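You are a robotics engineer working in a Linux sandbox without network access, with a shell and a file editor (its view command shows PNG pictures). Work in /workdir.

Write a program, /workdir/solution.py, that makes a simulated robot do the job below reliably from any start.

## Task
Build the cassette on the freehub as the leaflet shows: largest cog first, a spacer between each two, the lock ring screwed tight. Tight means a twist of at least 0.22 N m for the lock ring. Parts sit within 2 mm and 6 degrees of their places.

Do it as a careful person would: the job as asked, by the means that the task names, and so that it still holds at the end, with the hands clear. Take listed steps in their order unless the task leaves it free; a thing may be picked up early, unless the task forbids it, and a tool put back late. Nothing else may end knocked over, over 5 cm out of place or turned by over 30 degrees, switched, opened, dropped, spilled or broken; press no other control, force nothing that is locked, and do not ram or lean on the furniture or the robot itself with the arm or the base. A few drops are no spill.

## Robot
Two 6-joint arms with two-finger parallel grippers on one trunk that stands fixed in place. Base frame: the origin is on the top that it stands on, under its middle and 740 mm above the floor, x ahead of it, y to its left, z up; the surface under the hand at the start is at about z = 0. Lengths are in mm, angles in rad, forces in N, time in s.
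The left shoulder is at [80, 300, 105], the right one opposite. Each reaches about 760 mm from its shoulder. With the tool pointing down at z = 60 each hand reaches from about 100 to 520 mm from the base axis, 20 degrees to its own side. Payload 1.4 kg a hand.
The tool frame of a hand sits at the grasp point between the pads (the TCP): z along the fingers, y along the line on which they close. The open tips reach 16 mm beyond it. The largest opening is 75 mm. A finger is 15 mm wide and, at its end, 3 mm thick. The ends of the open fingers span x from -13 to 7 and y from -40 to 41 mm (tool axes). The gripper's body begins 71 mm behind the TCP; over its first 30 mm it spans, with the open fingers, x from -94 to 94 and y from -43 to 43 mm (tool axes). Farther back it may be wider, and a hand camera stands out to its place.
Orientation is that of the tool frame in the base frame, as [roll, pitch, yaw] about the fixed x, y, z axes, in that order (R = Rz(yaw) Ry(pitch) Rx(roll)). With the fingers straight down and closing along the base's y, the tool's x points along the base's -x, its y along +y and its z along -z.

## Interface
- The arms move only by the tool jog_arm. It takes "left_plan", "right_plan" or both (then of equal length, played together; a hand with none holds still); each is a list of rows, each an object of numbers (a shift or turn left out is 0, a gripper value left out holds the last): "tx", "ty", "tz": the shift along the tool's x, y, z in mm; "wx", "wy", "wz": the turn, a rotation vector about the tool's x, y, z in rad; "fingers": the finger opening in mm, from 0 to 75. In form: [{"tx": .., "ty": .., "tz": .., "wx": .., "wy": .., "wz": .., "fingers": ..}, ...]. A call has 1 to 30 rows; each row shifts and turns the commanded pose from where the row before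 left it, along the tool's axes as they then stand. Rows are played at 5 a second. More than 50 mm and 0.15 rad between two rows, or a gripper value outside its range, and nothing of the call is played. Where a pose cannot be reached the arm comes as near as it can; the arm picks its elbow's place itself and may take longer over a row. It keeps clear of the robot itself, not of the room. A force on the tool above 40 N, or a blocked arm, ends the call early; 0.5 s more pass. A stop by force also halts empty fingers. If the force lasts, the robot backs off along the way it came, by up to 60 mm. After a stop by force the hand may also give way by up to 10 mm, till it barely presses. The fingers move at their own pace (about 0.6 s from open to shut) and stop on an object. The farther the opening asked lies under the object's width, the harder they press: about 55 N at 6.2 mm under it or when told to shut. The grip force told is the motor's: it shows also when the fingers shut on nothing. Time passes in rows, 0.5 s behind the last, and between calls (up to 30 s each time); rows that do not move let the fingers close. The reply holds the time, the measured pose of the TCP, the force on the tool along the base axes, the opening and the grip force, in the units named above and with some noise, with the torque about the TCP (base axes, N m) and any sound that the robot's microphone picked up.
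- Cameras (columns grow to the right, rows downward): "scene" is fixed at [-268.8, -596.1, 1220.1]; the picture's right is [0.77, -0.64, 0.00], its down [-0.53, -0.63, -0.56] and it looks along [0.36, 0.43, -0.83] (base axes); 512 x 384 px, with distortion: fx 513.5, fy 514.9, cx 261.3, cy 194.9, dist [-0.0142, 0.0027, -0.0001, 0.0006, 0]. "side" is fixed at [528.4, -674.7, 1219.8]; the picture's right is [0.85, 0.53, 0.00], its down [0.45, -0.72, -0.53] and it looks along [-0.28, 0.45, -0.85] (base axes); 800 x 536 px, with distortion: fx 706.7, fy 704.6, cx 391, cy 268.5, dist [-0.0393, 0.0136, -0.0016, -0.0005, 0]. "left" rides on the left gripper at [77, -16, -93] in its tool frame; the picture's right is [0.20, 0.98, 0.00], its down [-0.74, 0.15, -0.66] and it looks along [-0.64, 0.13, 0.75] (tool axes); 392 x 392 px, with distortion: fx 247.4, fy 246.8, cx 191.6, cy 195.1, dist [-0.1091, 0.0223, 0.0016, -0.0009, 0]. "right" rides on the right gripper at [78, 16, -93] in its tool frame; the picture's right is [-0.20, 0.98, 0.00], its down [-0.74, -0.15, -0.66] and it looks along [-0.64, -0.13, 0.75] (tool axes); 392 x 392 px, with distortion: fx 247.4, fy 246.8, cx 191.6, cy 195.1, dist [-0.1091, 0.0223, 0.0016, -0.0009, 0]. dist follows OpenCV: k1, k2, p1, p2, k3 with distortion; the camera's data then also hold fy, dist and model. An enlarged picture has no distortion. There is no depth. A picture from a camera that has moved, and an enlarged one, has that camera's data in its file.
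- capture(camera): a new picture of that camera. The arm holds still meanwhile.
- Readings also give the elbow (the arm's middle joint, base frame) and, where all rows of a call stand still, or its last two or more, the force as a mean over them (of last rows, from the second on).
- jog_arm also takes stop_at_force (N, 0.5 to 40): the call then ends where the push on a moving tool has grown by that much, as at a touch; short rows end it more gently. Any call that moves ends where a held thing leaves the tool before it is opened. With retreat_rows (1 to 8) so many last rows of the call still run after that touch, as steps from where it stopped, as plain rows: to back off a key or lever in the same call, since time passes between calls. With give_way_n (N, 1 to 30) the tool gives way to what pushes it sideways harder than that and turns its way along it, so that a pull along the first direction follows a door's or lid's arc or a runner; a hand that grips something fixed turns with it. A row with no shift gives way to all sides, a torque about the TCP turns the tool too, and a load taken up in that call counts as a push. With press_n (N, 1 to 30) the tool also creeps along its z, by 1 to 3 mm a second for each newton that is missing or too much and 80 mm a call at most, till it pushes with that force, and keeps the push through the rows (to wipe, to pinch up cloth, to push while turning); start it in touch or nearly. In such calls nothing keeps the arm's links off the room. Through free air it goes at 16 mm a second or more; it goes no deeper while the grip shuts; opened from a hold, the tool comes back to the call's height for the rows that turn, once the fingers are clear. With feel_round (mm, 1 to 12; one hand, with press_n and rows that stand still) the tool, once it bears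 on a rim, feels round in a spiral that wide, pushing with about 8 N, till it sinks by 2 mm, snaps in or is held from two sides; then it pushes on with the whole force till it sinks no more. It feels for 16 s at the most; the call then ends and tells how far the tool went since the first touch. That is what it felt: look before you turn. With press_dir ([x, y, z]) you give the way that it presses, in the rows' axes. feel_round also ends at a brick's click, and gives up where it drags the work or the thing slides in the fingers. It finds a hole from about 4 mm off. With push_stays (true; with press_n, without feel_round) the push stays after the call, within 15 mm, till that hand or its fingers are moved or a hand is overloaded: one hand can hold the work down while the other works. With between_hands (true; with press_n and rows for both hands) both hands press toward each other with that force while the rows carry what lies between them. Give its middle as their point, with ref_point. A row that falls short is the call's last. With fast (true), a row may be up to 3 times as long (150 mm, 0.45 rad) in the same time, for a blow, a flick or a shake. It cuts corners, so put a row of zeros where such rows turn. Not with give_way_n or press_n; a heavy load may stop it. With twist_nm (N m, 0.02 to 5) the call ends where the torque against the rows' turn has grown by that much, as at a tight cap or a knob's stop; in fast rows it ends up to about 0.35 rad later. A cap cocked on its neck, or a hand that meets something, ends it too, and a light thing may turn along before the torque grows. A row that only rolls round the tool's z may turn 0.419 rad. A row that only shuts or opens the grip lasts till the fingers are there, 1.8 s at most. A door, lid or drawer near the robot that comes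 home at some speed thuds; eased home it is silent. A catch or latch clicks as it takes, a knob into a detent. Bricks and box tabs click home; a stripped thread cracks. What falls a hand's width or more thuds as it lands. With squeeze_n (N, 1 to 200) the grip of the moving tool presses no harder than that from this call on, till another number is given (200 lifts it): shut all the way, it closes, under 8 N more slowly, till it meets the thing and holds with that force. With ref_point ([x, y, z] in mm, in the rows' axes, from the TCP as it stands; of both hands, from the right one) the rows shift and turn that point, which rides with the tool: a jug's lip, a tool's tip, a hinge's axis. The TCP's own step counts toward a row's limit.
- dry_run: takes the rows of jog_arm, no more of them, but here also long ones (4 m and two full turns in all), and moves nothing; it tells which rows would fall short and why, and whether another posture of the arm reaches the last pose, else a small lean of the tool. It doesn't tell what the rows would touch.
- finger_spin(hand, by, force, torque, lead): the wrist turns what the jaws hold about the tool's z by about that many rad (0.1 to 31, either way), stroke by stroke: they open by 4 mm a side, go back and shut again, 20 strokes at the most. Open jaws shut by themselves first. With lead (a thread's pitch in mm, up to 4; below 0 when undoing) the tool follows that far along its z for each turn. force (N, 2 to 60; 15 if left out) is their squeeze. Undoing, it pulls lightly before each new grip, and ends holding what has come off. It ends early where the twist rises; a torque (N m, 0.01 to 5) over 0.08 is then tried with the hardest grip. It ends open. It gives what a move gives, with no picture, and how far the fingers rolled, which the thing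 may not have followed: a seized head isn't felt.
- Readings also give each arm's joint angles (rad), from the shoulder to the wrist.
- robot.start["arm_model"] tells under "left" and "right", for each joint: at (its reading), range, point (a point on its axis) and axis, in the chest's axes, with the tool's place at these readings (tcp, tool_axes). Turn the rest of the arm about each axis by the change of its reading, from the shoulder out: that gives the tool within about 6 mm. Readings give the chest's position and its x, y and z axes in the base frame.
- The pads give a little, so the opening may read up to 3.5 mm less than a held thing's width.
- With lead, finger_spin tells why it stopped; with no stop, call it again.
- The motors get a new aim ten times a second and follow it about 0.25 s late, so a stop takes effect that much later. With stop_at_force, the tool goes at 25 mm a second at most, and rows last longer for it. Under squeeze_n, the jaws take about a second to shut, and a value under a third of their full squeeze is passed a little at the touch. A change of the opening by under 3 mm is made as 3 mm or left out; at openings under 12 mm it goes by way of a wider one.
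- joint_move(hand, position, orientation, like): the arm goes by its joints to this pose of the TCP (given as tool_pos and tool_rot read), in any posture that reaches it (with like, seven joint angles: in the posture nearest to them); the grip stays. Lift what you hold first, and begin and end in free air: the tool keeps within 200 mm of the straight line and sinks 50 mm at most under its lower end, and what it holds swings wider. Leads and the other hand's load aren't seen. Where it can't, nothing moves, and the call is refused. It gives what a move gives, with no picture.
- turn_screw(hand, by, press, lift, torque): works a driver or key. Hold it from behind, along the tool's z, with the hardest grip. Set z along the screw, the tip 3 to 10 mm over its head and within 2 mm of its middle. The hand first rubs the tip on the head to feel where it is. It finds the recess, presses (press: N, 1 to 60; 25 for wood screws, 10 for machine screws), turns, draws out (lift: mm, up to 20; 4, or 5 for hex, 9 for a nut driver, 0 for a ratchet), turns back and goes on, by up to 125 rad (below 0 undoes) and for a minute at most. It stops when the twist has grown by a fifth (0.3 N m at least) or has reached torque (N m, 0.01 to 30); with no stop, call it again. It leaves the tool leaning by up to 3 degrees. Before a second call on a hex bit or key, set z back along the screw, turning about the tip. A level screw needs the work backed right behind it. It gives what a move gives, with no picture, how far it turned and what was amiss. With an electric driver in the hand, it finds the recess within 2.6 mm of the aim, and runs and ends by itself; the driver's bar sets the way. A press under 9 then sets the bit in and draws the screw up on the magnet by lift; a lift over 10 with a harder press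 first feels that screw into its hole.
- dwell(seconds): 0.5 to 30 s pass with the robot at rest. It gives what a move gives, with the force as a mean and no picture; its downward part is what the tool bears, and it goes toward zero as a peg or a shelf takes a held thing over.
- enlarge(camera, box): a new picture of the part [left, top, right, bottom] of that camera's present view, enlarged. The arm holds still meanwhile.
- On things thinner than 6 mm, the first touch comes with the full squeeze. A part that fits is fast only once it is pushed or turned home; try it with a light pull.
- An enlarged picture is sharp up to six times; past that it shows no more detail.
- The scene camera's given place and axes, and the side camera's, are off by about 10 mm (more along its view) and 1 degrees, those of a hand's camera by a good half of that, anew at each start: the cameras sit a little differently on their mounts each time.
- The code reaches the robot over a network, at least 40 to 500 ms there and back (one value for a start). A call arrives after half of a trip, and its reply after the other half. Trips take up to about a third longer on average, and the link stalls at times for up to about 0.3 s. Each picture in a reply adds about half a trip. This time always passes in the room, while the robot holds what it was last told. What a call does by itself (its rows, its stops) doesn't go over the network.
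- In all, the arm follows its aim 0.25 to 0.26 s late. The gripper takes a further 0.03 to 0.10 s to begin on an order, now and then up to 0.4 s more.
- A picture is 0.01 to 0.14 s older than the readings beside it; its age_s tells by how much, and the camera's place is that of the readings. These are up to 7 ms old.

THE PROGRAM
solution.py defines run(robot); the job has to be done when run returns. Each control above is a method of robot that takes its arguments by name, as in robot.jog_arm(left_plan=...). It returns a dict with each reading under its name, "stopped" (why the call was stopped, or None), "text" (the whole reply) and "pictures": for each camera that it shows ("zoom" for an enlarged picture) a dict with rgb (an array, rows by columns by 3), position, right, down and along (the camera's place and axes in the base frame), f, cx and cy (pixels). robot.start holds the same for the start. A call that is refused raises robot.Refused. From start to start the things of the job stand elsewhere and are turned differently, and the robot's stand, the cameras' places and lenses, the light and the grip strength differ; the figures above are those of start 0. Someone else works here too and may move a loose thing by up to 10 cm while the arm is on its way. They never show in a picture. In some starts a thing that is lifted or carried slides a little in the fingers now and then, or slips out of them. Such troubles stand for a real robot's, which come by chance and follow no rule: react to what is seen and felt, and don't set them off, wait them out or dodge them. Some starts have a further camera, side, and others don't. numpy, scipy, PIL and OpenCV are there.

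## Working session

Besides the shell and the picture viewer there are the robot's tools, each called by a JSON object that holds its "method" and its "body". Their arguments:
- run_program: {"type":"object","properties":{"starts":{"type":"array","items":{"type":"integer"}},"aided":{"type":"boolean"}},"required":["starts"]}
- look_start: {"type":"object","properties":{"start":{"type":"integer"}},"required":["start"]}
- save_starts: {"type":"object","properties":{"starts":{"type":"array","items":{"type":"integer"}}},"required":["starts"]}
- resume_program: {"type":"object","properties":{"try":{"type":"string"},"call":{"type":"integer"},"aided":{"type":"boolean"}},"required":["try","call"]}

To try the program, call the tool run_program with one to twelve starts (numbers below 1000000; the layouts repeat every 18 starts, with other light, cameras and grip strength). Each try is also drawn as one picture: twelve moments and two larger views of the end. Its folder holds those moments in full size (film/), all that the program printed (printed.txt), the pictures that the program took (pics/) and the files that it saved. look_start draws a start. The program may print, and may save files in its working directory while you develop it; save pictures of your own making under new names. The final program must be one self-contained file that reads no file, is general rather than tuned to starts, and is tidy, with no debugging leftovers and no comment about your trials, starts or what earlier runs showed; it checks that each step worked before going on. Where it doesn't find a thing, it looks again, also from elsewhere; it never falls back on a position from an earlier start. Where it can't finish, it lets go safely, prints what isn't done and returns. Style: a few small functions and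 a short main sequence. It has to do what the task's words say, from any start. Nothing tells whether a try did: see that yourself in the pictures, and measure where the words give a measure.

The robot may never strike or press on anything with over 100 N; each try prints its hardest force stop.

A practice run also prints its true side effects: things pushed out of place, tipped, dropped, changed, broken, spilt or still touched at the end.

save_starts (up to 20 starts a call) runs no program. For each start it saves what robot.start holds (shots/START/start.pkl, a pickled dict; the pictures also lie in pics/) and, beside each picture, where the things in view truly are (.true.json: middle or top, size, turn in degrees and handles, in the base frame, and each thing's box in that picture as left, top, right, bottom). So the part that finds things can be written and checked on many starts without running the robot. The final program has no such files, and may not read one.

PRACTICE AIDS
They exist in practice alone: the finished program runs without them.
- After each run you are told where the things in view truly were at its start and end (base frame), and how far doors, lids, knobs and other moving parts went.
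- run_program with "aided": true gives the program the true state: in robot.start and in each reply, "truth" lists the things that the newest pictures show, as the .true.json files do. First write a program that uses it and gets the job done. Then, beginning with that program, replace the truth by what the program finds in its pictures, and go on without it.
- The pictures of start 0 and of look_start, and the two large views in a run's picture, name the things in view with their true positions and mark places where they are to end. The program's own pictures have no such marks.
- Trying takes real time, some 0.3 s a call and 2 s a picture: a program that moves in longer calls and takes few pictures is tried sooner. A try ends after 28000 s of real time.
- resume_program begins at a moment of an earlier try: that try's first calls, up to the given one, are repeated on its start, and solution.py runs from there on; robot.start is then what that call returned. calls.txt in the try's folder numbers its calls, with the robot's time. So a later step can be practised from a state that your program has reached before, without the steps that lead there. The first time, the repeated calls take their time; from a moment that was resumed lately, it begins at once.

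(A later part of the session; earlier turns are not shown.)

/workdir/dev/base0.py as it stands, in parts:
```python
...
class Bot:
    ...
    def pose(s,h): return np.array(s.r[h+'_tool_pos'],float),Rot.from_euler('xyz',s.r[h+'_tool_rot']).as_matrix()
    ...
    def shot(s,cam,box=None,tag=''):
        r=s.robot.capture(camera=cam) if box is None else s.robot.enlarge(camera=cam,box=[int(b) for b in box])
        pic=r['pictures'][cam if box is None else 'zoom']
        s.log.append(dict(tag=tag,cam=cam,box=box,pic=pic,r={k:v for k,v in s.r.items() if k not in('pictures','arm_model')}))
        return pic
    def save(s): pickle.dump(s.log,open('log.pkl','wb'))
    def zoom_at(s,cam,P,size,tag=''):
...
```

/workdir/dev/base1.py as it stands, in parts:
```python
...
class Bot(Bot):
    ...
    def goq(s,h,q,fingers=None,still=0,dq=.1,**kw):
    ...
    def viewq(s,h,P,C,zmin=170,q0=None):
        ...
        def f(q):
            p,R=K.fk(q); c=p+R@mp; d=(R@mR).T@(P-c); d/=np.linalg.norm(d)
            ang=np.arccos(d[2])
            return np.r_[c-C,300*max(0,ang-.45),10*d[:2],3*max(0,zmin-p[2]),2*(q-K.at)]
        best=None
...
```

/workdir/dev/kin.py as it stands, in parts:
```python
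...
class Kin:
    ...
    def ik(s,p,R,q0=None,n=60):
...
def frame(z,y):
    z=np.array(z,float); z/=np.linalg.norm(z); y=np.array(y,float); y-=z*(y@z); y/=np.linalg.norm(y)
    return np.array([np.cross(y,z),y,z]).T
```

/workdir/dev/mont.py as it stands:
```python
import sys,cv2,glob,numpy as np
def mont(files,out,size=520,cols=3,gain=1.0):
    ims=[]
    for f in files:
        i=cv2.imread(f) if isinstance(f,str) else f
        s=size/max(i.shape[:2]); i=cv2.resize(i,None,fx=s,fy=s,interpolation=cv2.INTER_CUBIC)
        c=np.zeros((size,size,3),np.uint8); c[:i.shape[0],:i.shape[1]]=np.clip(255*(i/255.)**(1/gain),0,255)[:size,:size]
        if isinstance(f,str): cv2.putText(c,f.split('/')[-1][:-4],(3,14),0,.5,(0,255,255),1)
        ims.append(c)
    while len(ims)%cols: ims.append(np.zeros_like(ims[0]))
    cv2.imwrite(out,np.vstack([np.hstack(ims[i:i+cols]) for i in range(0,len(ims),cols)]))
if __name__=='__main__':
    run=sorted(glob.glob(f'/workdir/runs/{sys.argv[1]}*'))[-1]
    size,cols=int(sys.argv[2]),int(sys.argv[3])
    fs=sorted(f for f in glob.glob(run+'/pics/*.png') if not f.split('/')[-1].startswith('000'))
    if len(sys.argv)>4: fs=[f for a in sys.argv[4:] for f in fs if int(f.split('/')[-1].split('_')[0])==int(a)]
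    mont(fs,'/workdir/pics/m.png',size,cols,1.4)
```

View /workdir/pics/m.png

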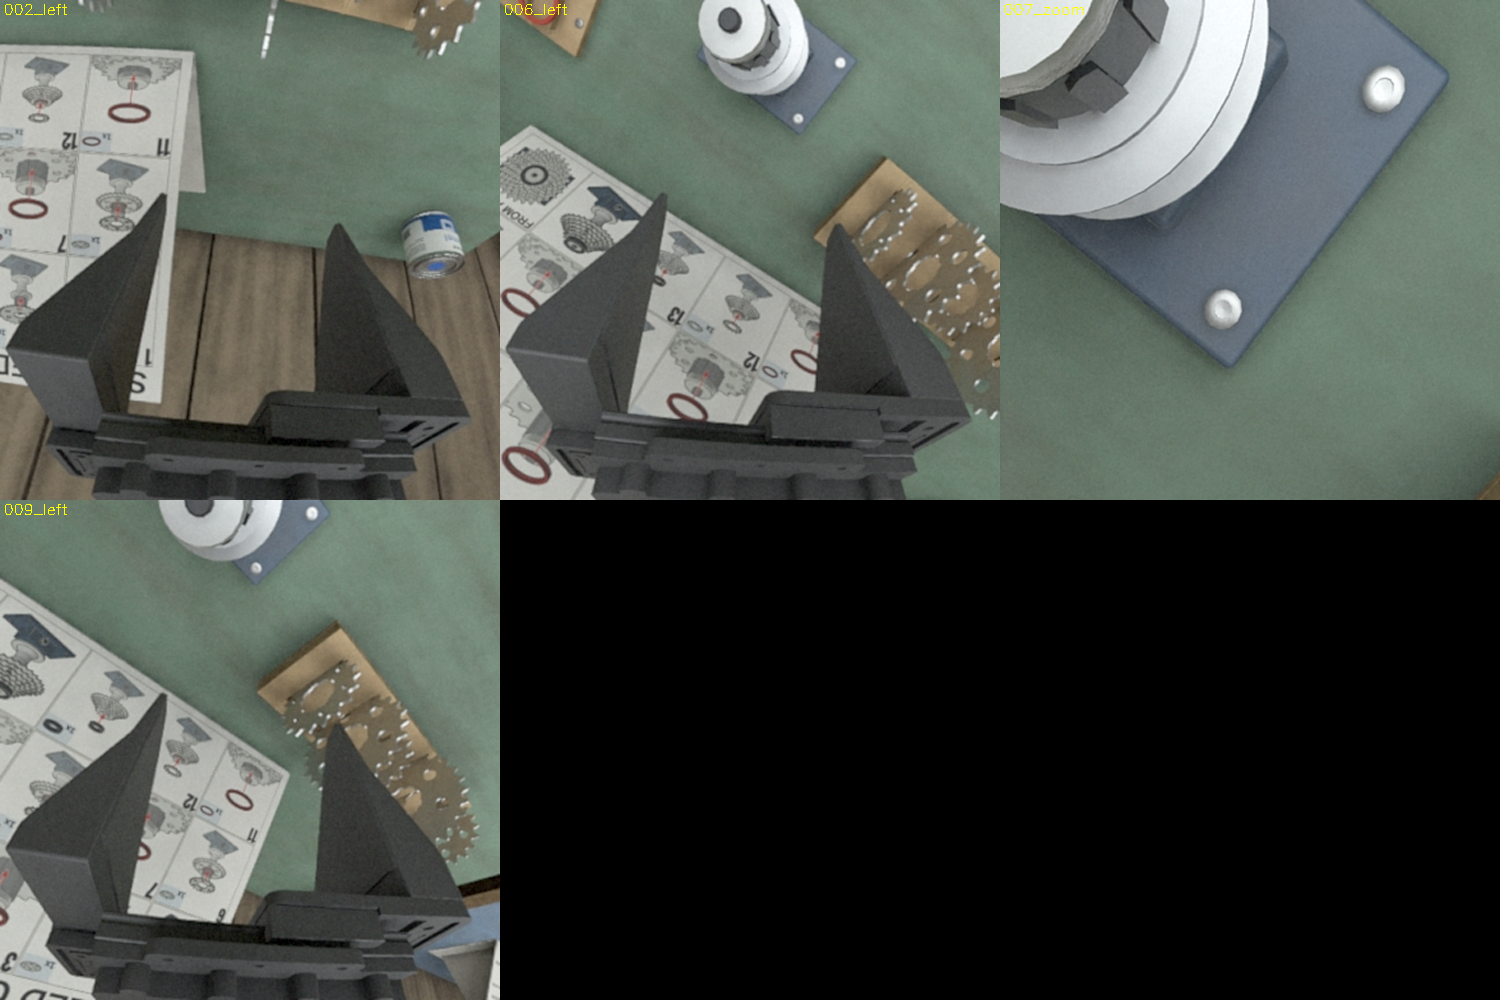

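```bash
cd /workdir; python3 dev/mont.py 004 500 3 10 12 13 14 15 16; ls runs/004*/pics | tr '\n' ' '
```

```text
000_left.json 000_left.png 000_right.json 000_right.png 000_scene.json 000_scene.png 000_side.json 000_side.png 002_left.json 002_left.png 006_left.json 006_left.png 007_zoom.json 007_zoom.png 009_left.json 009_left.png 010_zoom.json 010_zoom.png 012_left.json 012_left.png 013_zoom.json 013_zoom.png 014_zoom.json 014_zoom.png 015_zoom.json 015_zoom.png 016_zoom.json 016_zoom.png 
```

View /workdir/pics/m.png

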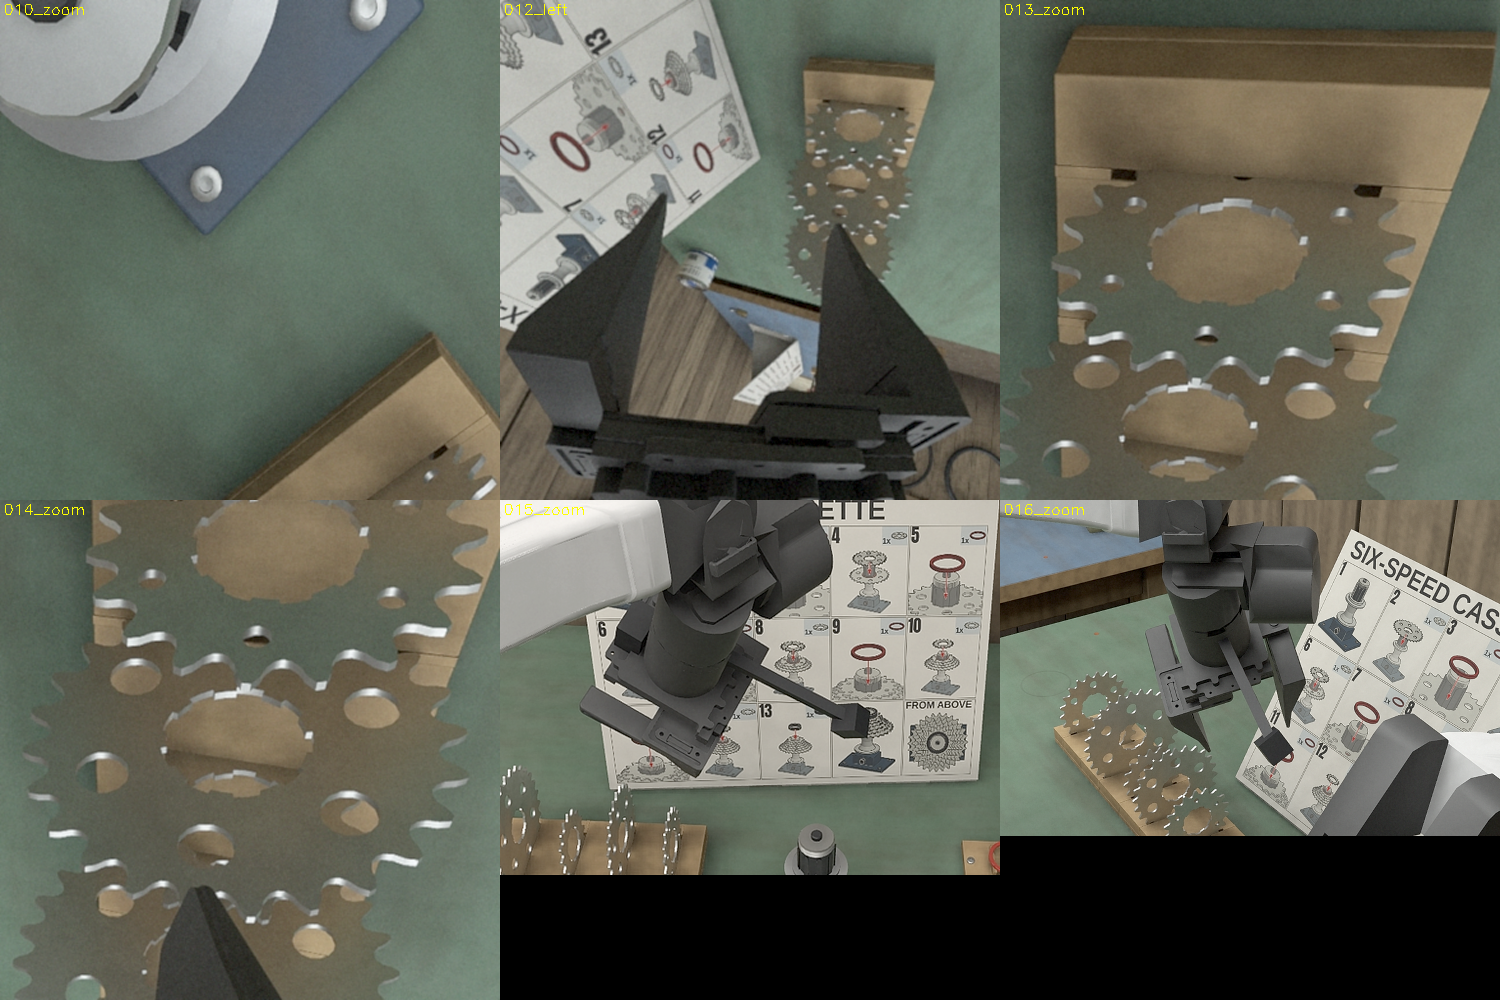

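```bash
cd /workdir/dev; cat > t4.py <<'E'
import pickle,numpy as np
from kin import *
np.set_printoptions(precision=2,suppress=True,linewidth=200)
s=pickle.load(open('../shots/15/start.pkl','rb'))
for h,yaws in (('left',range(-105,31,15)),('right',range(0,136,15))):
 K=Kin(s['arm_model'][h]); print(h,list(yaws))
 for hub in [(250,-5),(250,95),(300,-5),(300,45),(300,95),(300,145),(300,195)]:
  for up in (1,-1):
    out=[]
    for yaw in yaws:
        z=np.array([np.cos(np.radians(yaw)),np.sin(np.radians(yaw)),0])
        R=frame(z,[0,0,up]); m=9
        for off,zz in ((35,100),(60,100),(35,145),(60,145)):
            p=np.r_[hub,zz]-off*z
            best=min((K.ik(p,R,[a,.2,2.4,-1.2,1.57,r],n=25) for a in (.6,) for r in (-1.5,1.5)),key=lambda t:t[1])
            q=best[0]; m=min(m,-best[1]/100 if best[1]>.5 else min((q-K.rng[:,0]).min(),(K.rng[:,1]-q).min()))
        out.append(m)
    print(hub,up,np.array(out))
E
python3 t4.py
```

```text
left [-105, -90, -75, -60, -45, -30, -15, 0, 15, 30]
(250, -5) 1 [-0.37 -0.81 -0.96 -0.92 -0.73 -0.28  0.04 -1.07 -1.67 -2.76]
(250, -5) -1 [ 0.03 -0.18 -0.66 -0.86 -0.97 -0.82 -0.49 -4.12 -4.47 -2.36]
(250, 95) 1 [-5.39 -3.05 -1.04 -1.85 -1.02 -0.76 -0.47 -1.35 -1.81 -2.32]
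(250, 95) -1 [-1.67 -0.91 -0.6  -0.89 -1.27 -1.08 -0.94 -4.62 -5.46 -5.52]
(300, -5) 1 [-0.05 -0.51 -0.85 -0.88 -0.8  -0.31  0.03  0.   -1.14 -2.4 ]
(300, -5) -1 [-0.05  0.04 -0.27 -0.79 -0.88 -0.88 -0.56 -0.08 -5.75 -2.16]
(300, 45) 1 [-4.25 -0.55 -0.84 -1.03 -0.9  -0.7  -0.22  0.01 -1.26 -1.94]
(300, 45) -1 [-1.16  0.02 -0.32 -0.74 -0.95 -1.   -0.8  -0.42 -5.35 -2.26]
(300, 95) 1 [-5.1  -3.14 -0.8  -1.05 -1.42 -0.84 -0.57 -0.13 -1.42 -1.84]
(300, 95) -1 [-1.65 -0.97 -0.28 -0.68 -0.97 -1.32 -1.01 -0.69 -4.59 -5.02]
(300, 145) 1 [-5.54 -5.22 -2.25 -1.05 -1.18 -1.17 -0.73 -0.43 -1.29 -1.83]
(300, 145) -1 [-2.12 -1.58 -0.78 -0.62 -0.89 -1.38 -1.26 -0.91 -4.51 -5.45]
(300, 195) 1 [-5.7  -5.69 -5.33 -1.51 -0.83 -2.18 -1.19 -0.64 -0.81 -1.75]
(300, 195) -1 [-2.58 -2.1  -1.67 -0.59 -0.68 -1.35 -2.13 -0.96 -3.05 -5.46]
right [0, 15, 30, 45, 60, 75, 90, 105, 120, 135]
(250, -5) 1 [-4.17 -0.58 -0.85 -1.02 -0.88 -0.69 -0.19 -0.01 -1.29 -2.05]
(250, -5) -1 [-1.12  0.01 -0.35 -0.76 -0.97 -1.   -0.79 -0.38 -4.44 -1.85]
(250, 95) 1 [-3.51  0.04 -0.26 -0.6  -0.61 -0.29  0.03  0.17  0.02 -1.16]
(250, 95) -1 [-0.6   0.12  0.11 -0.08 -0.45 -0.66 -0.47 -0.1   0.03 -3.82]
(300, -5) 1 [-0.15 -0.66 -0.87 -0.89 -0.78 -0.29  0.04 -0.21 -1.32 -2.67]
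(300, -5) -1 [ 0.01  0.   -0.39 -0.8  -0.9  -0.86 -0.53 -0.16 -4.18 -2.25]
(300, 45) 1 [ 0.01 -0.23 -0.66 -0.88 -0.6  -0.17  0.08  0.09 -0.78 -2.19]
(300, 45) -1 [ 0.    0.13 -0.04 -0.44 -0.83 -0.79 -0.38  0.01 -4.12 -2.34]
(300, 95) 1 [ 0.    0.05 -0.2  -0.4  -0.3   0.    0.13  0.21 -0.26 -1.95]
(300, 95) -1 [-0.01  0.25  0.11 -0.05 -0.34 -0.39 -0.15  0.07 -0.18 -3.07]
(300, 145) 1 [ 0.    0.17  0.06  0.    0.01  0.08  0.2   0.31  0.05 -1.74]
(300, 145) -1 [-0.02  0.25  0.24  0.11  0.02 -0.02  0.04  0.14  0.07 -4.78]
(300, 195) 1 [-0.01  0.3   0.18  0.12  0.11  0.18  0.29  0.4   0.13 -1.41]
(300, 195) -1 [-0.02  0.25  0.37  0.23  0.14  0.11  0.14  0.23  0.16 -4.2 ]
```

```bash
cd /workdir/dev; cat > e3.py <<'E'
def find_hub_px(pic):
    im=pic['rgb'].astype(float); 
    m=((im[...,2]-im[...,1]>6)&(im[...,2]-im[...,0]>15)).astype(np.uint8)
    m=cv2.morphologyEx(m,cv2.MORPH_OPEN,np.ones((3,3)))
    m=cv2.dilate(m,np.ones((15,15)))
    n,l,st,ce=cv2.connectedComponentsWithStats(m)
    k=1+np.argmax(st[1:,4]); return st[k]
def run(robot):
    b=Bot(robot); DOWN=frame([0,0,-1],[0,1,0])
    hub=np.array([300,45,110.])
    q=b.qc['left'].copy(); q[1]-=.25; q[3]-=.1
    b.goq('left',q)
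    q=b.qc['right'].copy(); q[1]-=.35; q[3]-=.1
    b.goq('right',q)
    q0=np.array([.6,.3,1.3,1.2,1.57,0])
    for h,off in (('left',[-50,30,150]),('left',[-90,80,110]),('right',[-60,-90,100]),('right',[-60,-110,50])):
        if h=='right' and off[2]==100: b.goq('left',np.array([0,0.1,1.3,1.2,1.57,0]))
        b.goq(h,b.viewq(h,hub,hub+off,zmin=165 if off[2]>60 else 155,q0=q0),still=1)
        b.shot(h); b.zoom_at(h,hub+[0,0,-50],160); b.zoom_at(h,hub,70)
    b.save()
E
sed -i 's/300\*max(0,ang-.45),10\*d\[:2\]/300*max(0,ang-.3),10*d[:2]/' base1.py
cat base0.py kin.py base1.py e3.py > ../solution.py
```

```text
(no output)
```

{"method": "run_program", "body": {"starts": [15]}}

```text
start 15: the program ran to its end; ended at 17 s after 19 calls; force stops 0; side effects: none; picture: runs/005_start15/film.png
truly, at the start (base frame, mm): twenty-eight tooth cog middle [340.0, 293.0, 65.0], turned 90.0 degrees; cog spacer middle [273.0, -210.0, 14.0], turned -94.0 degrees; twenty-four tooth cog middle [340.0, 193.0, 57.0], turned 90.0 degrees; cog spacer middle [270.0, -275.0, 17.0], turned -90.0 degrees; twenty-one tooth cog middle [340.0, 393.0, 50.0], turned 90.0 degrees; cog spacer middle [270.0, -350.0, 17.0], turned -90.0 degrees; eighteen tooth cog middle [339.0, 145.0, 44.0], turned 0.0 degrees; cog spacer middle [360.0, -201.0, 17.0], turned -87.0 degrees; sixteen tooth cog middle [339.0, 245.0, 40.0], turned 0.0 degrees; cog spacer middle [357.0, -275.0, 17.0], turned -89.0 degrees; fourteen tooth cog middle [338.0, 345.0, 36.0], turned 0.0 degrees; lock ring middle [366.0, -341.0, 18.0], turned -92.0 degrees; leaflet middle [557.0, 37.0, 133.0], turned -85.0 degrees; enamel mug middle [630.0, -580.0, 40.0], turned -76.0 degrees; small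 enamel tin middle [630.0, 580.0, 36.0], turned -110.0 degrees
truly, at the end (base frame, mm): twenty-eight tooth cog middle [340.0, 293.0, 65.0], turned 90.0 degrees; cog spacer middle [273.0, -210.0, 14.0], turned -94.0 degrees; twenty-four tooth cog middle [340.0, 193.0, 57.0], turned 90.0 degrees; cog spacer middle [270.0, -275.0, 17.0], turned -90.0 degrees; twenty-one tooth cog middle [340.0, 393.0, 50.0], turned 90.0 degrees; cog spacer middle [270.0, -350.0, 17.0], turned -90.0 degrees; eighteen tooth cog middle [339.0, 145.0, 44.0], turned 0.0 degrees; cog spacer middle [360.0, -201.0, 17.0], turned -87.0 degrees; sixteen tooth cog middle [339.0, 245.0, 40.0], turned 0.0 degrees; cog spacer middle [357.0, -275.0, 17.0], turned -89.0 degrees; fourteen tooth cog middle [338.0, 345.0, 36.0], turned 0.0 degrees; lock ring middle [366.0, -341.0, 18.0], turned -92.0 degrees; leaflet middle [557.0, 37.0, 133.0], turned -85.0 degrees; small enamel tin middle [630.0, 580.0, 36.0], turned -110.0 degrees
left t 1.2 at [405.2 295.8 206.5] err [ 0.51  0.41 -4.37] [-0.12  0.72  0.07] F [-0.6, -0.8, -0.7] w 75.0 q [0.01 0.2  0.   1.28 1.34 1.56 0.01] None []
right t 2.6 at [ 399.  -296.7  230.9] err [ 1.44 -0.94 -1.93] [-0.08  0.43 -0.24] F [2.7, 0.0, 2.3] w 75.0 q [0.01 0.1  0.   1.31 1.3  1.56 0.01] None []
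view [0.61 0.47 1.13 1.48 1.22 0.32] 6.52888170256512 [315.57  37.46 164.85]
left t 5.8 at [317.2  42.  164.9] err [1.63 4.54 0.05] [ 0.38 -0.84 -0.02] F [-2.9, 1.6, -1.2] w 75.0 q [0.6  0.46 0.   1.14 1.47 1.23 0.31] None []
view [ 0.74  0.05  1.63  1.05  1.42 -0.  ] 5.690990274123398 [292.86  53.32 164.97]
left t 8.0 at [294.4  54.1 163.7] err [ 1.54  0.78 -1.27] [-0.16  0.88  0.36] F [1.0, -1.5, 1.1] w 75.0 q [ 0.73  0.06  0.    1.62  1.06  1.41 -0.  ] None []
left t 10.5 at [421.7 296.1 239.7] err [-2.07 -3.83 -0.27] [-0.24 -0.08 -0.52] F [-1.9, -1.0, -1.9] w 75.0 q [0.01 0.09 0.   1.31 1.2  1.57 0.  ] None []
view [0.6  0.27 1.74 0.54 0.62 0.59] 47.97969452325689 [297.73  44.   163.84]
right t 13.8 at [300.6  40.8 166.7] err [ 2.87 -3.2   2.86] [-0.05 -1.17 -0.44] F [-0.2, -0.6, 0.5] w 75.0 q [0.59 0.26 0.   1.74 0.55 0.63 0.57] None []
view [0.58 0.19 1.98 0.13 0.51 0.42] 35.63510375987465 [295.6   39.74 153.81]
right t 16.4 at [296.9  41.4 150.4] err [ 1.3   1.66 -3.41] [-0.78  0.55 -0.36] F [1.2, 1.4, -0.4] w 75.0 q [0.59 0.2  0.   1.97 0.13 0.52 0.43] None []
```

```bash
cd /workdir; python3 dev/mont.py 005 400 3
```

```text
(no output)
```

View /workdir/pics/m.png

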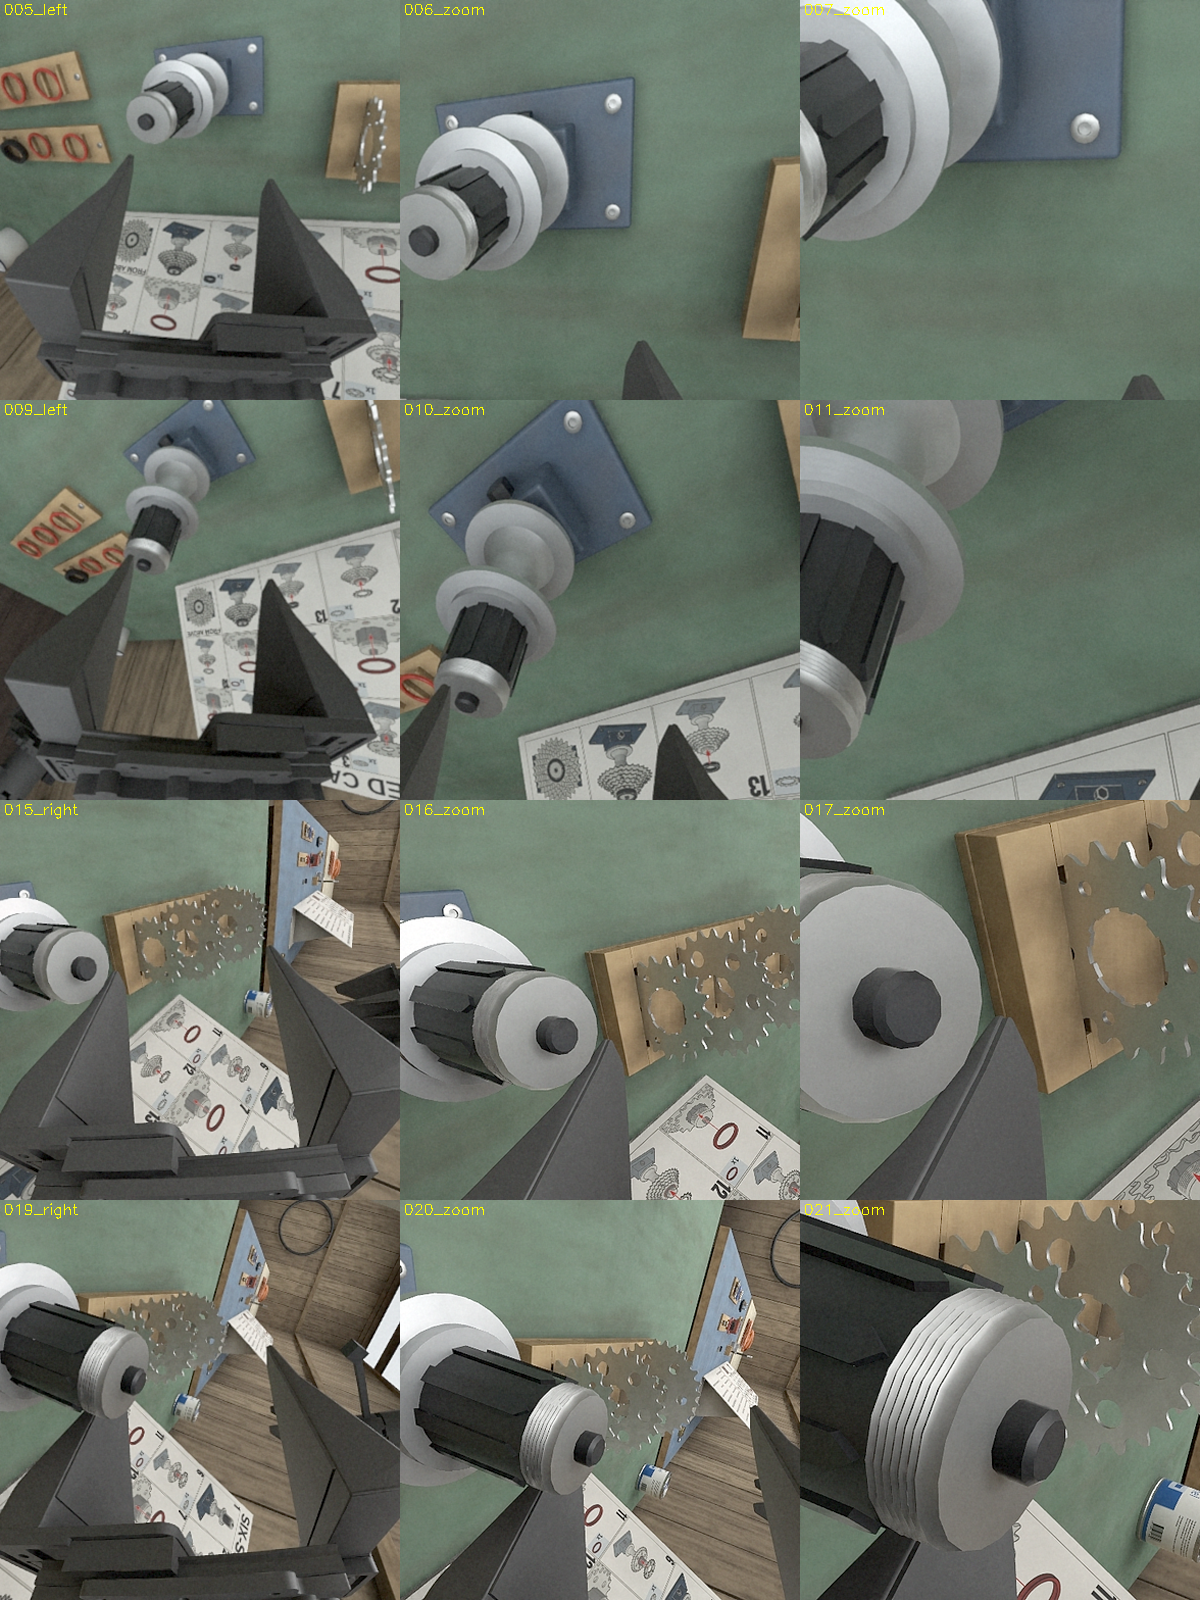

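```bash
cd /workdir/dev; cat > t5.py <<'E'
import json,numpy as np
from scipy.optimize import least_squares
from scipy.spatial.transform import Rotation as Rot
np.set_printoptions(precision=1,suppress=True,linewidth=200)
C={k:json.load(open(f'../runs/002_start15/pics/00{k}_zoom.json')) for k in (6,7,8)}
off={6:(768,0),7:(0,576),8:(768,576)}
def nd(k,u,v): c=C[k]; return np.array([((u-off[k][0])/1.5-c['cx'])/c['f'],((v-off[k][1])/1.5-c['cy'])/c['f']])
obs=[(8,(360,-201,17),(950,759)),(8,(357,-275,17),(1135,772)),(8,(366,-341,18),(1299,760)),(8,(273,-210,14),(1000,954)),(8,(270,-275,17),(1176,963)),(8,(270,-350,17),(1377,971)),
(7,(340,393,50),(85,877)),(7,(338,345,36),(209,905)),(7,(340,293,65),(308,866)),(7,(339,245,40),(437,908)),(7,(340,193,57),(549,887)),(7,(339,145,44),(666,910))]
c=C[6]; M0=np.array([c['right'],c['down'],c['along']]); o0=np.array(c['position'])
def f(x):
    M=M0@Rot.from_rotvec(x[3:]).as_matrix(); r=[]
    for k,P,uv in obs:
        d=M@(np.array(P)-o0-x[:3]); r+=list((d[:2]/d[2]-nd(k,*uv))*700)
    return np.r_[r,x[:3]/15,x[3:]/.03]
s=least_squares(f,np.zeros(6)); print(s.x[:3],np.degrees(s.x[3:]),s.fun)
M=M0@Rot.from_rotvec(s.x[3:]).as_matrix(); o=o0+s.x[:3]
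def ray(u,v): return M.T@np.r_[nd(6,u,v),1]
def atz(u,v,z): d=ray(u,v); return o+d*(z-o[2])/d[2]
S=[atz(*p,8) for p in [(972,327),(1293,340),(957,488),(1292,500)]]
print(S,np.mean(S,0)); Cc=np.mean(S,0)
def atx(u,v): d=ray(u,v); return o+d*(Cc[0]-o[0])/d[0]
for n,p,w in [('axle',(1133,131),43),('top',(1133,142),132),('flange',(1131,250),231),('seat',(1131,243),176),('flange2',(1130,352),218),('spl',(1132,185),142)]:
    P=atx(*p); print(n,P,w/1.5/c['f']*((P-o)@M[2]))
E
python3 t5.py
```

```text
[-10.6 -18.2   6.3] [ 1.8 -0.1  1.3] [ 0.  -0.1  0.5  0.1 -0.5 -0.4 -0.5 -0.   0.1  0.3  0.2  0.2  0.   0.3 -0.3  0.2 -0.1 -0.3  0.  -0.3  0.2 -0.3  0.3  0.4 -0.7 -1.2  0.4  1.  -0.1  0.7]
[array([315.8,  45. ,   8. ]), array([315.7, -45.2,   8. ]), array([264.1,  44.9,   8. ]), array([264.4, -45.4,   8. ])] [290.   -0.2   8. ]
axle [290.   -0.5 135.3] 10.148534320519957
top [290.   -0.6 131. ] 31.327175072890107
flange [290.   -0.4  86.1] 57.996338597177854
seat [290.   -0.3  89.1] 44.02260381250254
flange2 [290.   -0.4  38.6] 57.89713602265422
spl [290.   -0.4 113.7] 34.45119241684063
```

```bash
cd /workdir/dev; cat > e4.py <<'E'
def run(robot):
    b=Bot(robot); K=b.K['right']
    q=b.qc['right'].copy(); q[1]-=.35; q[3]-=.1
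    b.goq('right',q)
    P=np.array([300,-150,260.]); cam=np.array([-88,-14,630.]); v=P-cam; v/=np.linalg.norm(v)
    z=np.cross(v,np.cross([0.5,0.1,-1],v)); z/=np.linalg.norm(z)
    z=np.cross(np.cross(v,[.7,0,.7]),v); z/=np.linalg.norm(z); z=np.cross([0,0,1],v)*1.; z/=np.linalg.norm(z)
    for R in (frame(z,np.cross(z,-v)),frame(z,v),frame(z,-v)):
        q,e=min((K.ik(P,R,[a,.2,2.,-.5,j,r]) for a in (0,.6) for j in (.5,1.5,2.5) for r in (-1.5,0,1.5)),key=lambda t:t[1])
        print(q,e,R)
        if e>5: continue
        b.goq('right',q,still=1)
        p,R=b.pose('right')
        b.zoom_at('scene',p-R[:,2]*70+[10,40,0],260); b.zoom_at('scene',p-R[:,2]*20+[10,40,0],130)
    b.save()
E
cat base0.py kin.py base1.py e4.py > ../solution.py
cat > t4.py <<'E'
import pickle,numpy as np
from kin import *
np.set_printoptions(precision=2,suppress=True,linewidth=200)
s=pickle.load(open('../shots/15/start.pkl','rb'))
for h,yaws in (('left',range(-105,31,15)),('right',range(-15,121,15))):
 K=Kin(s['arm_model'][h]); print(h,list(yaws))
 for hub in [(240,-50),(240,50),(290,-50),(290,0),(290,50),(290,100),(290,150)]:
  for up in (1,-1):
    out=[]
    for yaw in yaws:
        z=np.array([np.cos(np.radians(yaw)),np.sin(np.radians(yaw)),0])
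        R=frame(z,[0,0,up]); m=9
        for off,zz in ((55,120),(55,145)):
            p=np.r_[hub,zz]-off*z
            best=min((K.ik(p,R,[a,.2,2.4,-1.2,j,r],n=25) for a in (.6,) for j in (.7,2.4) for r in (-1.5,1.5)),key=lambda t:t[1])
            q=best[0]; m=min(m,-best[1]/100 if best[1]>.5 else min((q-K.rng[:,0]).min(),(K.rng[:,1]-q).min()))
        out.append(m)
    print('%12s %2d'%(hub,up),np.array(out))
E
python3 t4.py
```

```text
left [-105, -90, -75, -60, -45, -30, -15, 0, 15, 30]
  (240, -50)  1 [ 0.02 -0.17 -0.15 -0.19  0.01  0.11  0.09 -0.8  -1.88 -2.38]
  (240, -50) -1 [ 0.19  0.07 -0.06 -0.17 -0.16 -0.09  0.06 -3.58 -2.09 -2.6 ]
   (240, 50)  1 [-3.38 -0.5  -1.28 -1.12 -0.84 -0.14  0.04 -1.32 -1.79 -2.43]
   (240, 50) -1 [-1.05  0.01 -0.13 -1.11 -1.05 -1.42 -0.28 -4.01 -1.85 -1.89]
  (290, -50)  1 [ 0.1   0.01 -0.13 -0.12  0.02  0.11  0.23 -0.03 -1.24 -2.18]
  (290, -50) -1 [ 0.12  0.16  0.05 -0.06 -0.14 -0.05  0.06 -0.02 -2.21 -2.68]
    (290, 0)  1 [ 0.   -0.09 -0.15 -0.26 -0.19  0.01  0.13 -0.02 -1.18 -2.31]
    (290, 0) -1 [-0.02  0.13  0.02 -0.19 -0.26 -0.15 -0.08  0.   -3.86 -2.26]
   (290, 50)  1 [-2.12 -0.12 -0.53 -1.29 -0.78 -0.17  0.03 -0.01 -1.27 -1.96]
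   (290, 50) -1 [-1.1   0.07 -0.01 -0.16 -1.05 -1.2  -0.26 -0.02 -4.24 -1.79]
  (290, 100)  1 [-3.3  -3.01 -0.75 -1.14 -1.1  -0.75 -0.12  0.   -1.4  -1.88]
  (290, 100) -1 [-1.64 -1.02 -0.01 -0.19 -1.3  -0.95 -1.3  -0.24 -3.85 -1.47]
  (290, 150)  1 [-1.44 -4.96 -1.1  -0.98 -2.06 -0.87 -0.53 -0.05 -1.37 -1.89]
  (290, 150) -1 [-2.14 -1.64 -0.67 -0.11 -0.99 -0.5  -0.47 -1.14 -4.39 -3.6 ]
right [-15, 0, 15, 30, 45, 60, 75, 90, 105, 120]
  (240, -50)  1 [-1.84 -4.01 -0.28 -1.42 -1.05 -1.11 -0.13  0.01 -1.05 -1.67]
  (240, -50) -1 [-1.79 -1.32  0.03 -0.14 -0.84 -1.13 -1.29 -0.5  -3.37 -1.29]
   (240, 50)  1 [-2.09 -3.59  0.06 -0.09 -0.17 -0.18 -0.06  0.07  0.19 -0.43]
   (240, 50) -1 [-1.88 -0.8   0.09  0.11  0.01 -0.19 -0.15 -0.17  0.02 -0.39]
  (290, -50)  1 [-4.25 -0.03 -0.25 -1.2  -1.05 -0.16 -0.01  0.07 -1.1  -1.71]
  (290, -50) -1 [-1.27 -0.01  0.03 -0.17 -0.78 -1.29 -0.53 -0.12 -2.13 -1.6 ]
    (290, 0)  1 [-3.86  0.   -0.08 -0.15 -0.26 -0.19  0.01  0.13 -0.02 -1.17]
    (290, 0) -1 [-1.18 -0.03  0.13  0.01 -0.19 -0.26 -0.15 -0.09  0.   -2.42]
   (290, 50)  1 [-2.21 -0.02  0.06 -0.05 -0.15 -0.06  0.05  0.16  0.12 -0.61]
   (290, 50) -1 [-1.24 -0.03  0.23  0.11  0.02 -0.12 -0.13  0.01  0.1  -2.77]
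  (290, 100)  1 [-2.6  -0.03  0.16  0.07  0.03  0.04  0.11  0.21  0.24 -0.03]
  (290, 100) -1 [-1.94 -0.04  0.24  0.21  0.11  0.04  0.03  0.07  0.16 -0.02]
  (290, 150)  1 [-2.92 -0.04  0.27  0.17  0.12  0.12  0.18  0.28  0.35  0.08]
  (290, 150) -1 [-1.64 -0.05  0.24  0.33  0.21  0.14  0.11  0.14  0.22  0.1 ]
```

{"method": "run_program", "body": {"starts": [15]}}

```text
start 15: the program ran to its end; ended at 6 s after 4 calls; force stops 0; side effects: none; picture: runs/006_start15/film.png
truly, at the start (base frame, mm): twenty-eight tooth cog middle [340.0, 293.0, 65.0], turned 90.0 degrees; cog spacer middle [273.0, -210.0, 14.0], turned -94.0 degrees; twenty-four tooth cog middle [340.0, 193.0, 57.0], turned 90.0 degrees; cog spacer middle [270.0, -275.0, 17.0], turned -90.0 degrees; twenty-one tooth cog middle [340.0, 393.0, 50.0], turned 90.0 degrees; cog spacer middle [270.0, -350.0, 17.0], turned -90.0 degrees; eighteen tooth cog middle [339.0, 145.0, 44.0], turned 0.0 degrees; cog spacer middle [360.0, -201.0, 17.0], turned -87.0 degrees; sixteen tooth cog middle [339.0, 245.0, 40.0], turned 0.0 degrees; cog spacer middle [357.0, -275.0, 17.0], turned -89.0 degrees; fourteen tooth cog middle [338.0, 345.0, 36.0], turned 0.0 degrees; lock ring middle [366.0, -341.0, 18.0], turned -92.0 degrees; leaflet middle [557.0, 37.0, 133.0], turned -85.0 degrees; enamel mug middle [630.0, -580.0, 40.0], turned -76.0 degrees; small enamel tin middle [630.0, 580.0, 36.0], turned -110.0 degrees
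truly, at the end (base frame, mm): twenty-eight tooth cog middle [340.0, 293.0, 65.0], turned 90.0 degrees; cog spacer middle [273.0, -210.0, 14.0], turned -94.0 degrees; twenty-four tooth cog middle [340.0, 193.0, 57.0], turned 90.0 degrees; cog spacer middle [270.0, -275.0, 17.0], turned -90.0 degrees; twenty-one tooth cog middle [340.0, 393.0, 50.0], turned 90.0 degrees; cog spacer middle [270.0, -350.0, 17.0], turned -90.0 degrees; eighteen tooth cog middle [339.0, 145.0, 44.0], turned 0.0 degrees; cog spacer middle [360.0, -201.0, 17.0], turned -87.0 degrees; sixteen tooth cog middle [339.0, 245.0, 40.0], turned 0.0 degrees; cog spacer middle [357.0, -275.0, 17.0], turned -89.0 degrees; fourteen tooth cog middle [338.0, 345.0, 36.0], turned 0.0 degrees; lock ring middle [366.0, -341.0, 18.0], turned -92.0 degrees; leaflet middle [557.0, 37.0, 133.0], turned -85.0 degrees; small enamel tin middle [630.0, 580.0, 36.0], turned -110.0 degrees
right t 1.4 at [ 397.1 -296.6  230.4] err [-0.46 -0.84 -2.43] [-0.23  0.83 -0.14] F [1.9, 0.2, 1.6] w 75.0 q [0.01 0.09 0.   1.31 1.3  1.57 0.01] None []
[-0.08 -0.38  2.69 -0.73  0.25  2.06] 49.54314324327409 [[-0.7   0.63  0.33]
 [ 0.25 -0.22  0.94]
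 [ 0.67  0.74 -0.  ]]
[ 0.02 -0.75  2.85 -0.53  0.36 -2.06] 71.21698587506813 [[ 0.63  0.7   0.33]
 [-0.22 -0.25  0.94]
 [ 0.74 -0.67 -0.  ]]
[-0.08 -0.51  2.49 -0.41  0.26  0.73] 9.267264320632407e-05 [[-0.63 -0.7   0.33]
 [ 0.22  0.25  0.94]
 [-0.74  0.67 -0.  ]]
right t 6.2 at [ 304.  -149.9  260.2] err [4.  0.1 0.2] [ 0.03  0.35 -0.29] F [2.2, 0.1, 1.2] w 75.0 q [-0.08 -0.5   0.    2.48 -0.41  0.27  0.73] None []
```

```bash
cd /workdir; python3 dev/mont.py 006 700 2; cat runs/006*/pics/*zoom.json
```

```text
{"position": [-77.7, 4.0, 624.1], "right": [0.0488, -0.9988, 0.0], "down": [-0.8049, -0.0393, -0.5922], "along": [0.5915, 0.0289, -0.8058], "f": 746.4, "cx": -35.1, "cy": 302.0, "age_s": 0.052}{"position": [-77.7, 4.0, 624.1], "right": [0.0488, -0.9988, 0.0], "down": [-0.8049, -0.0393, -0.5922], "along": [0.5915, 0.0289, -0.8058], "f": 1528.0, "cx": -190.4, "cy": 460.8, "age_s": 0.053}
```

View /workdir/pics/m.png

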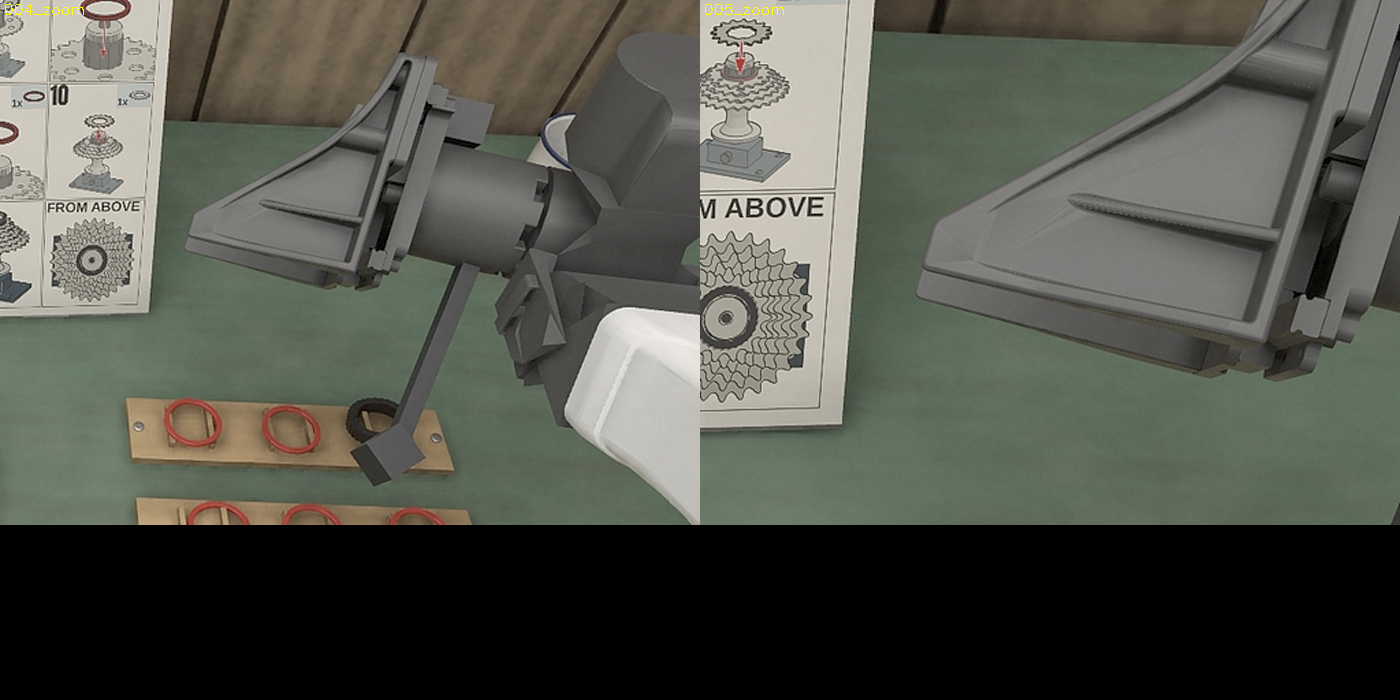

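```bash
cd /workdir
python3 -c "
import pickle,numpy as np,cv2
ims=[]
for i in range(18):
    s=pickle.load(open(f'/workdir/shots/{i}/start.pkl','rb'))
    for c in ('left','right'): ims.append(cv2.resize(s['pictures'][c]['rgb'],(220,220),interpolation=cv2.INTER_AREA))
m=np.vstack([np.hstack(ims[r*6:r*6+6]) for r in range(6)])
cv2.imwrite('/workdir/pics/m.png',m[:,:,::-1])
"
```

```text
(no output)
```

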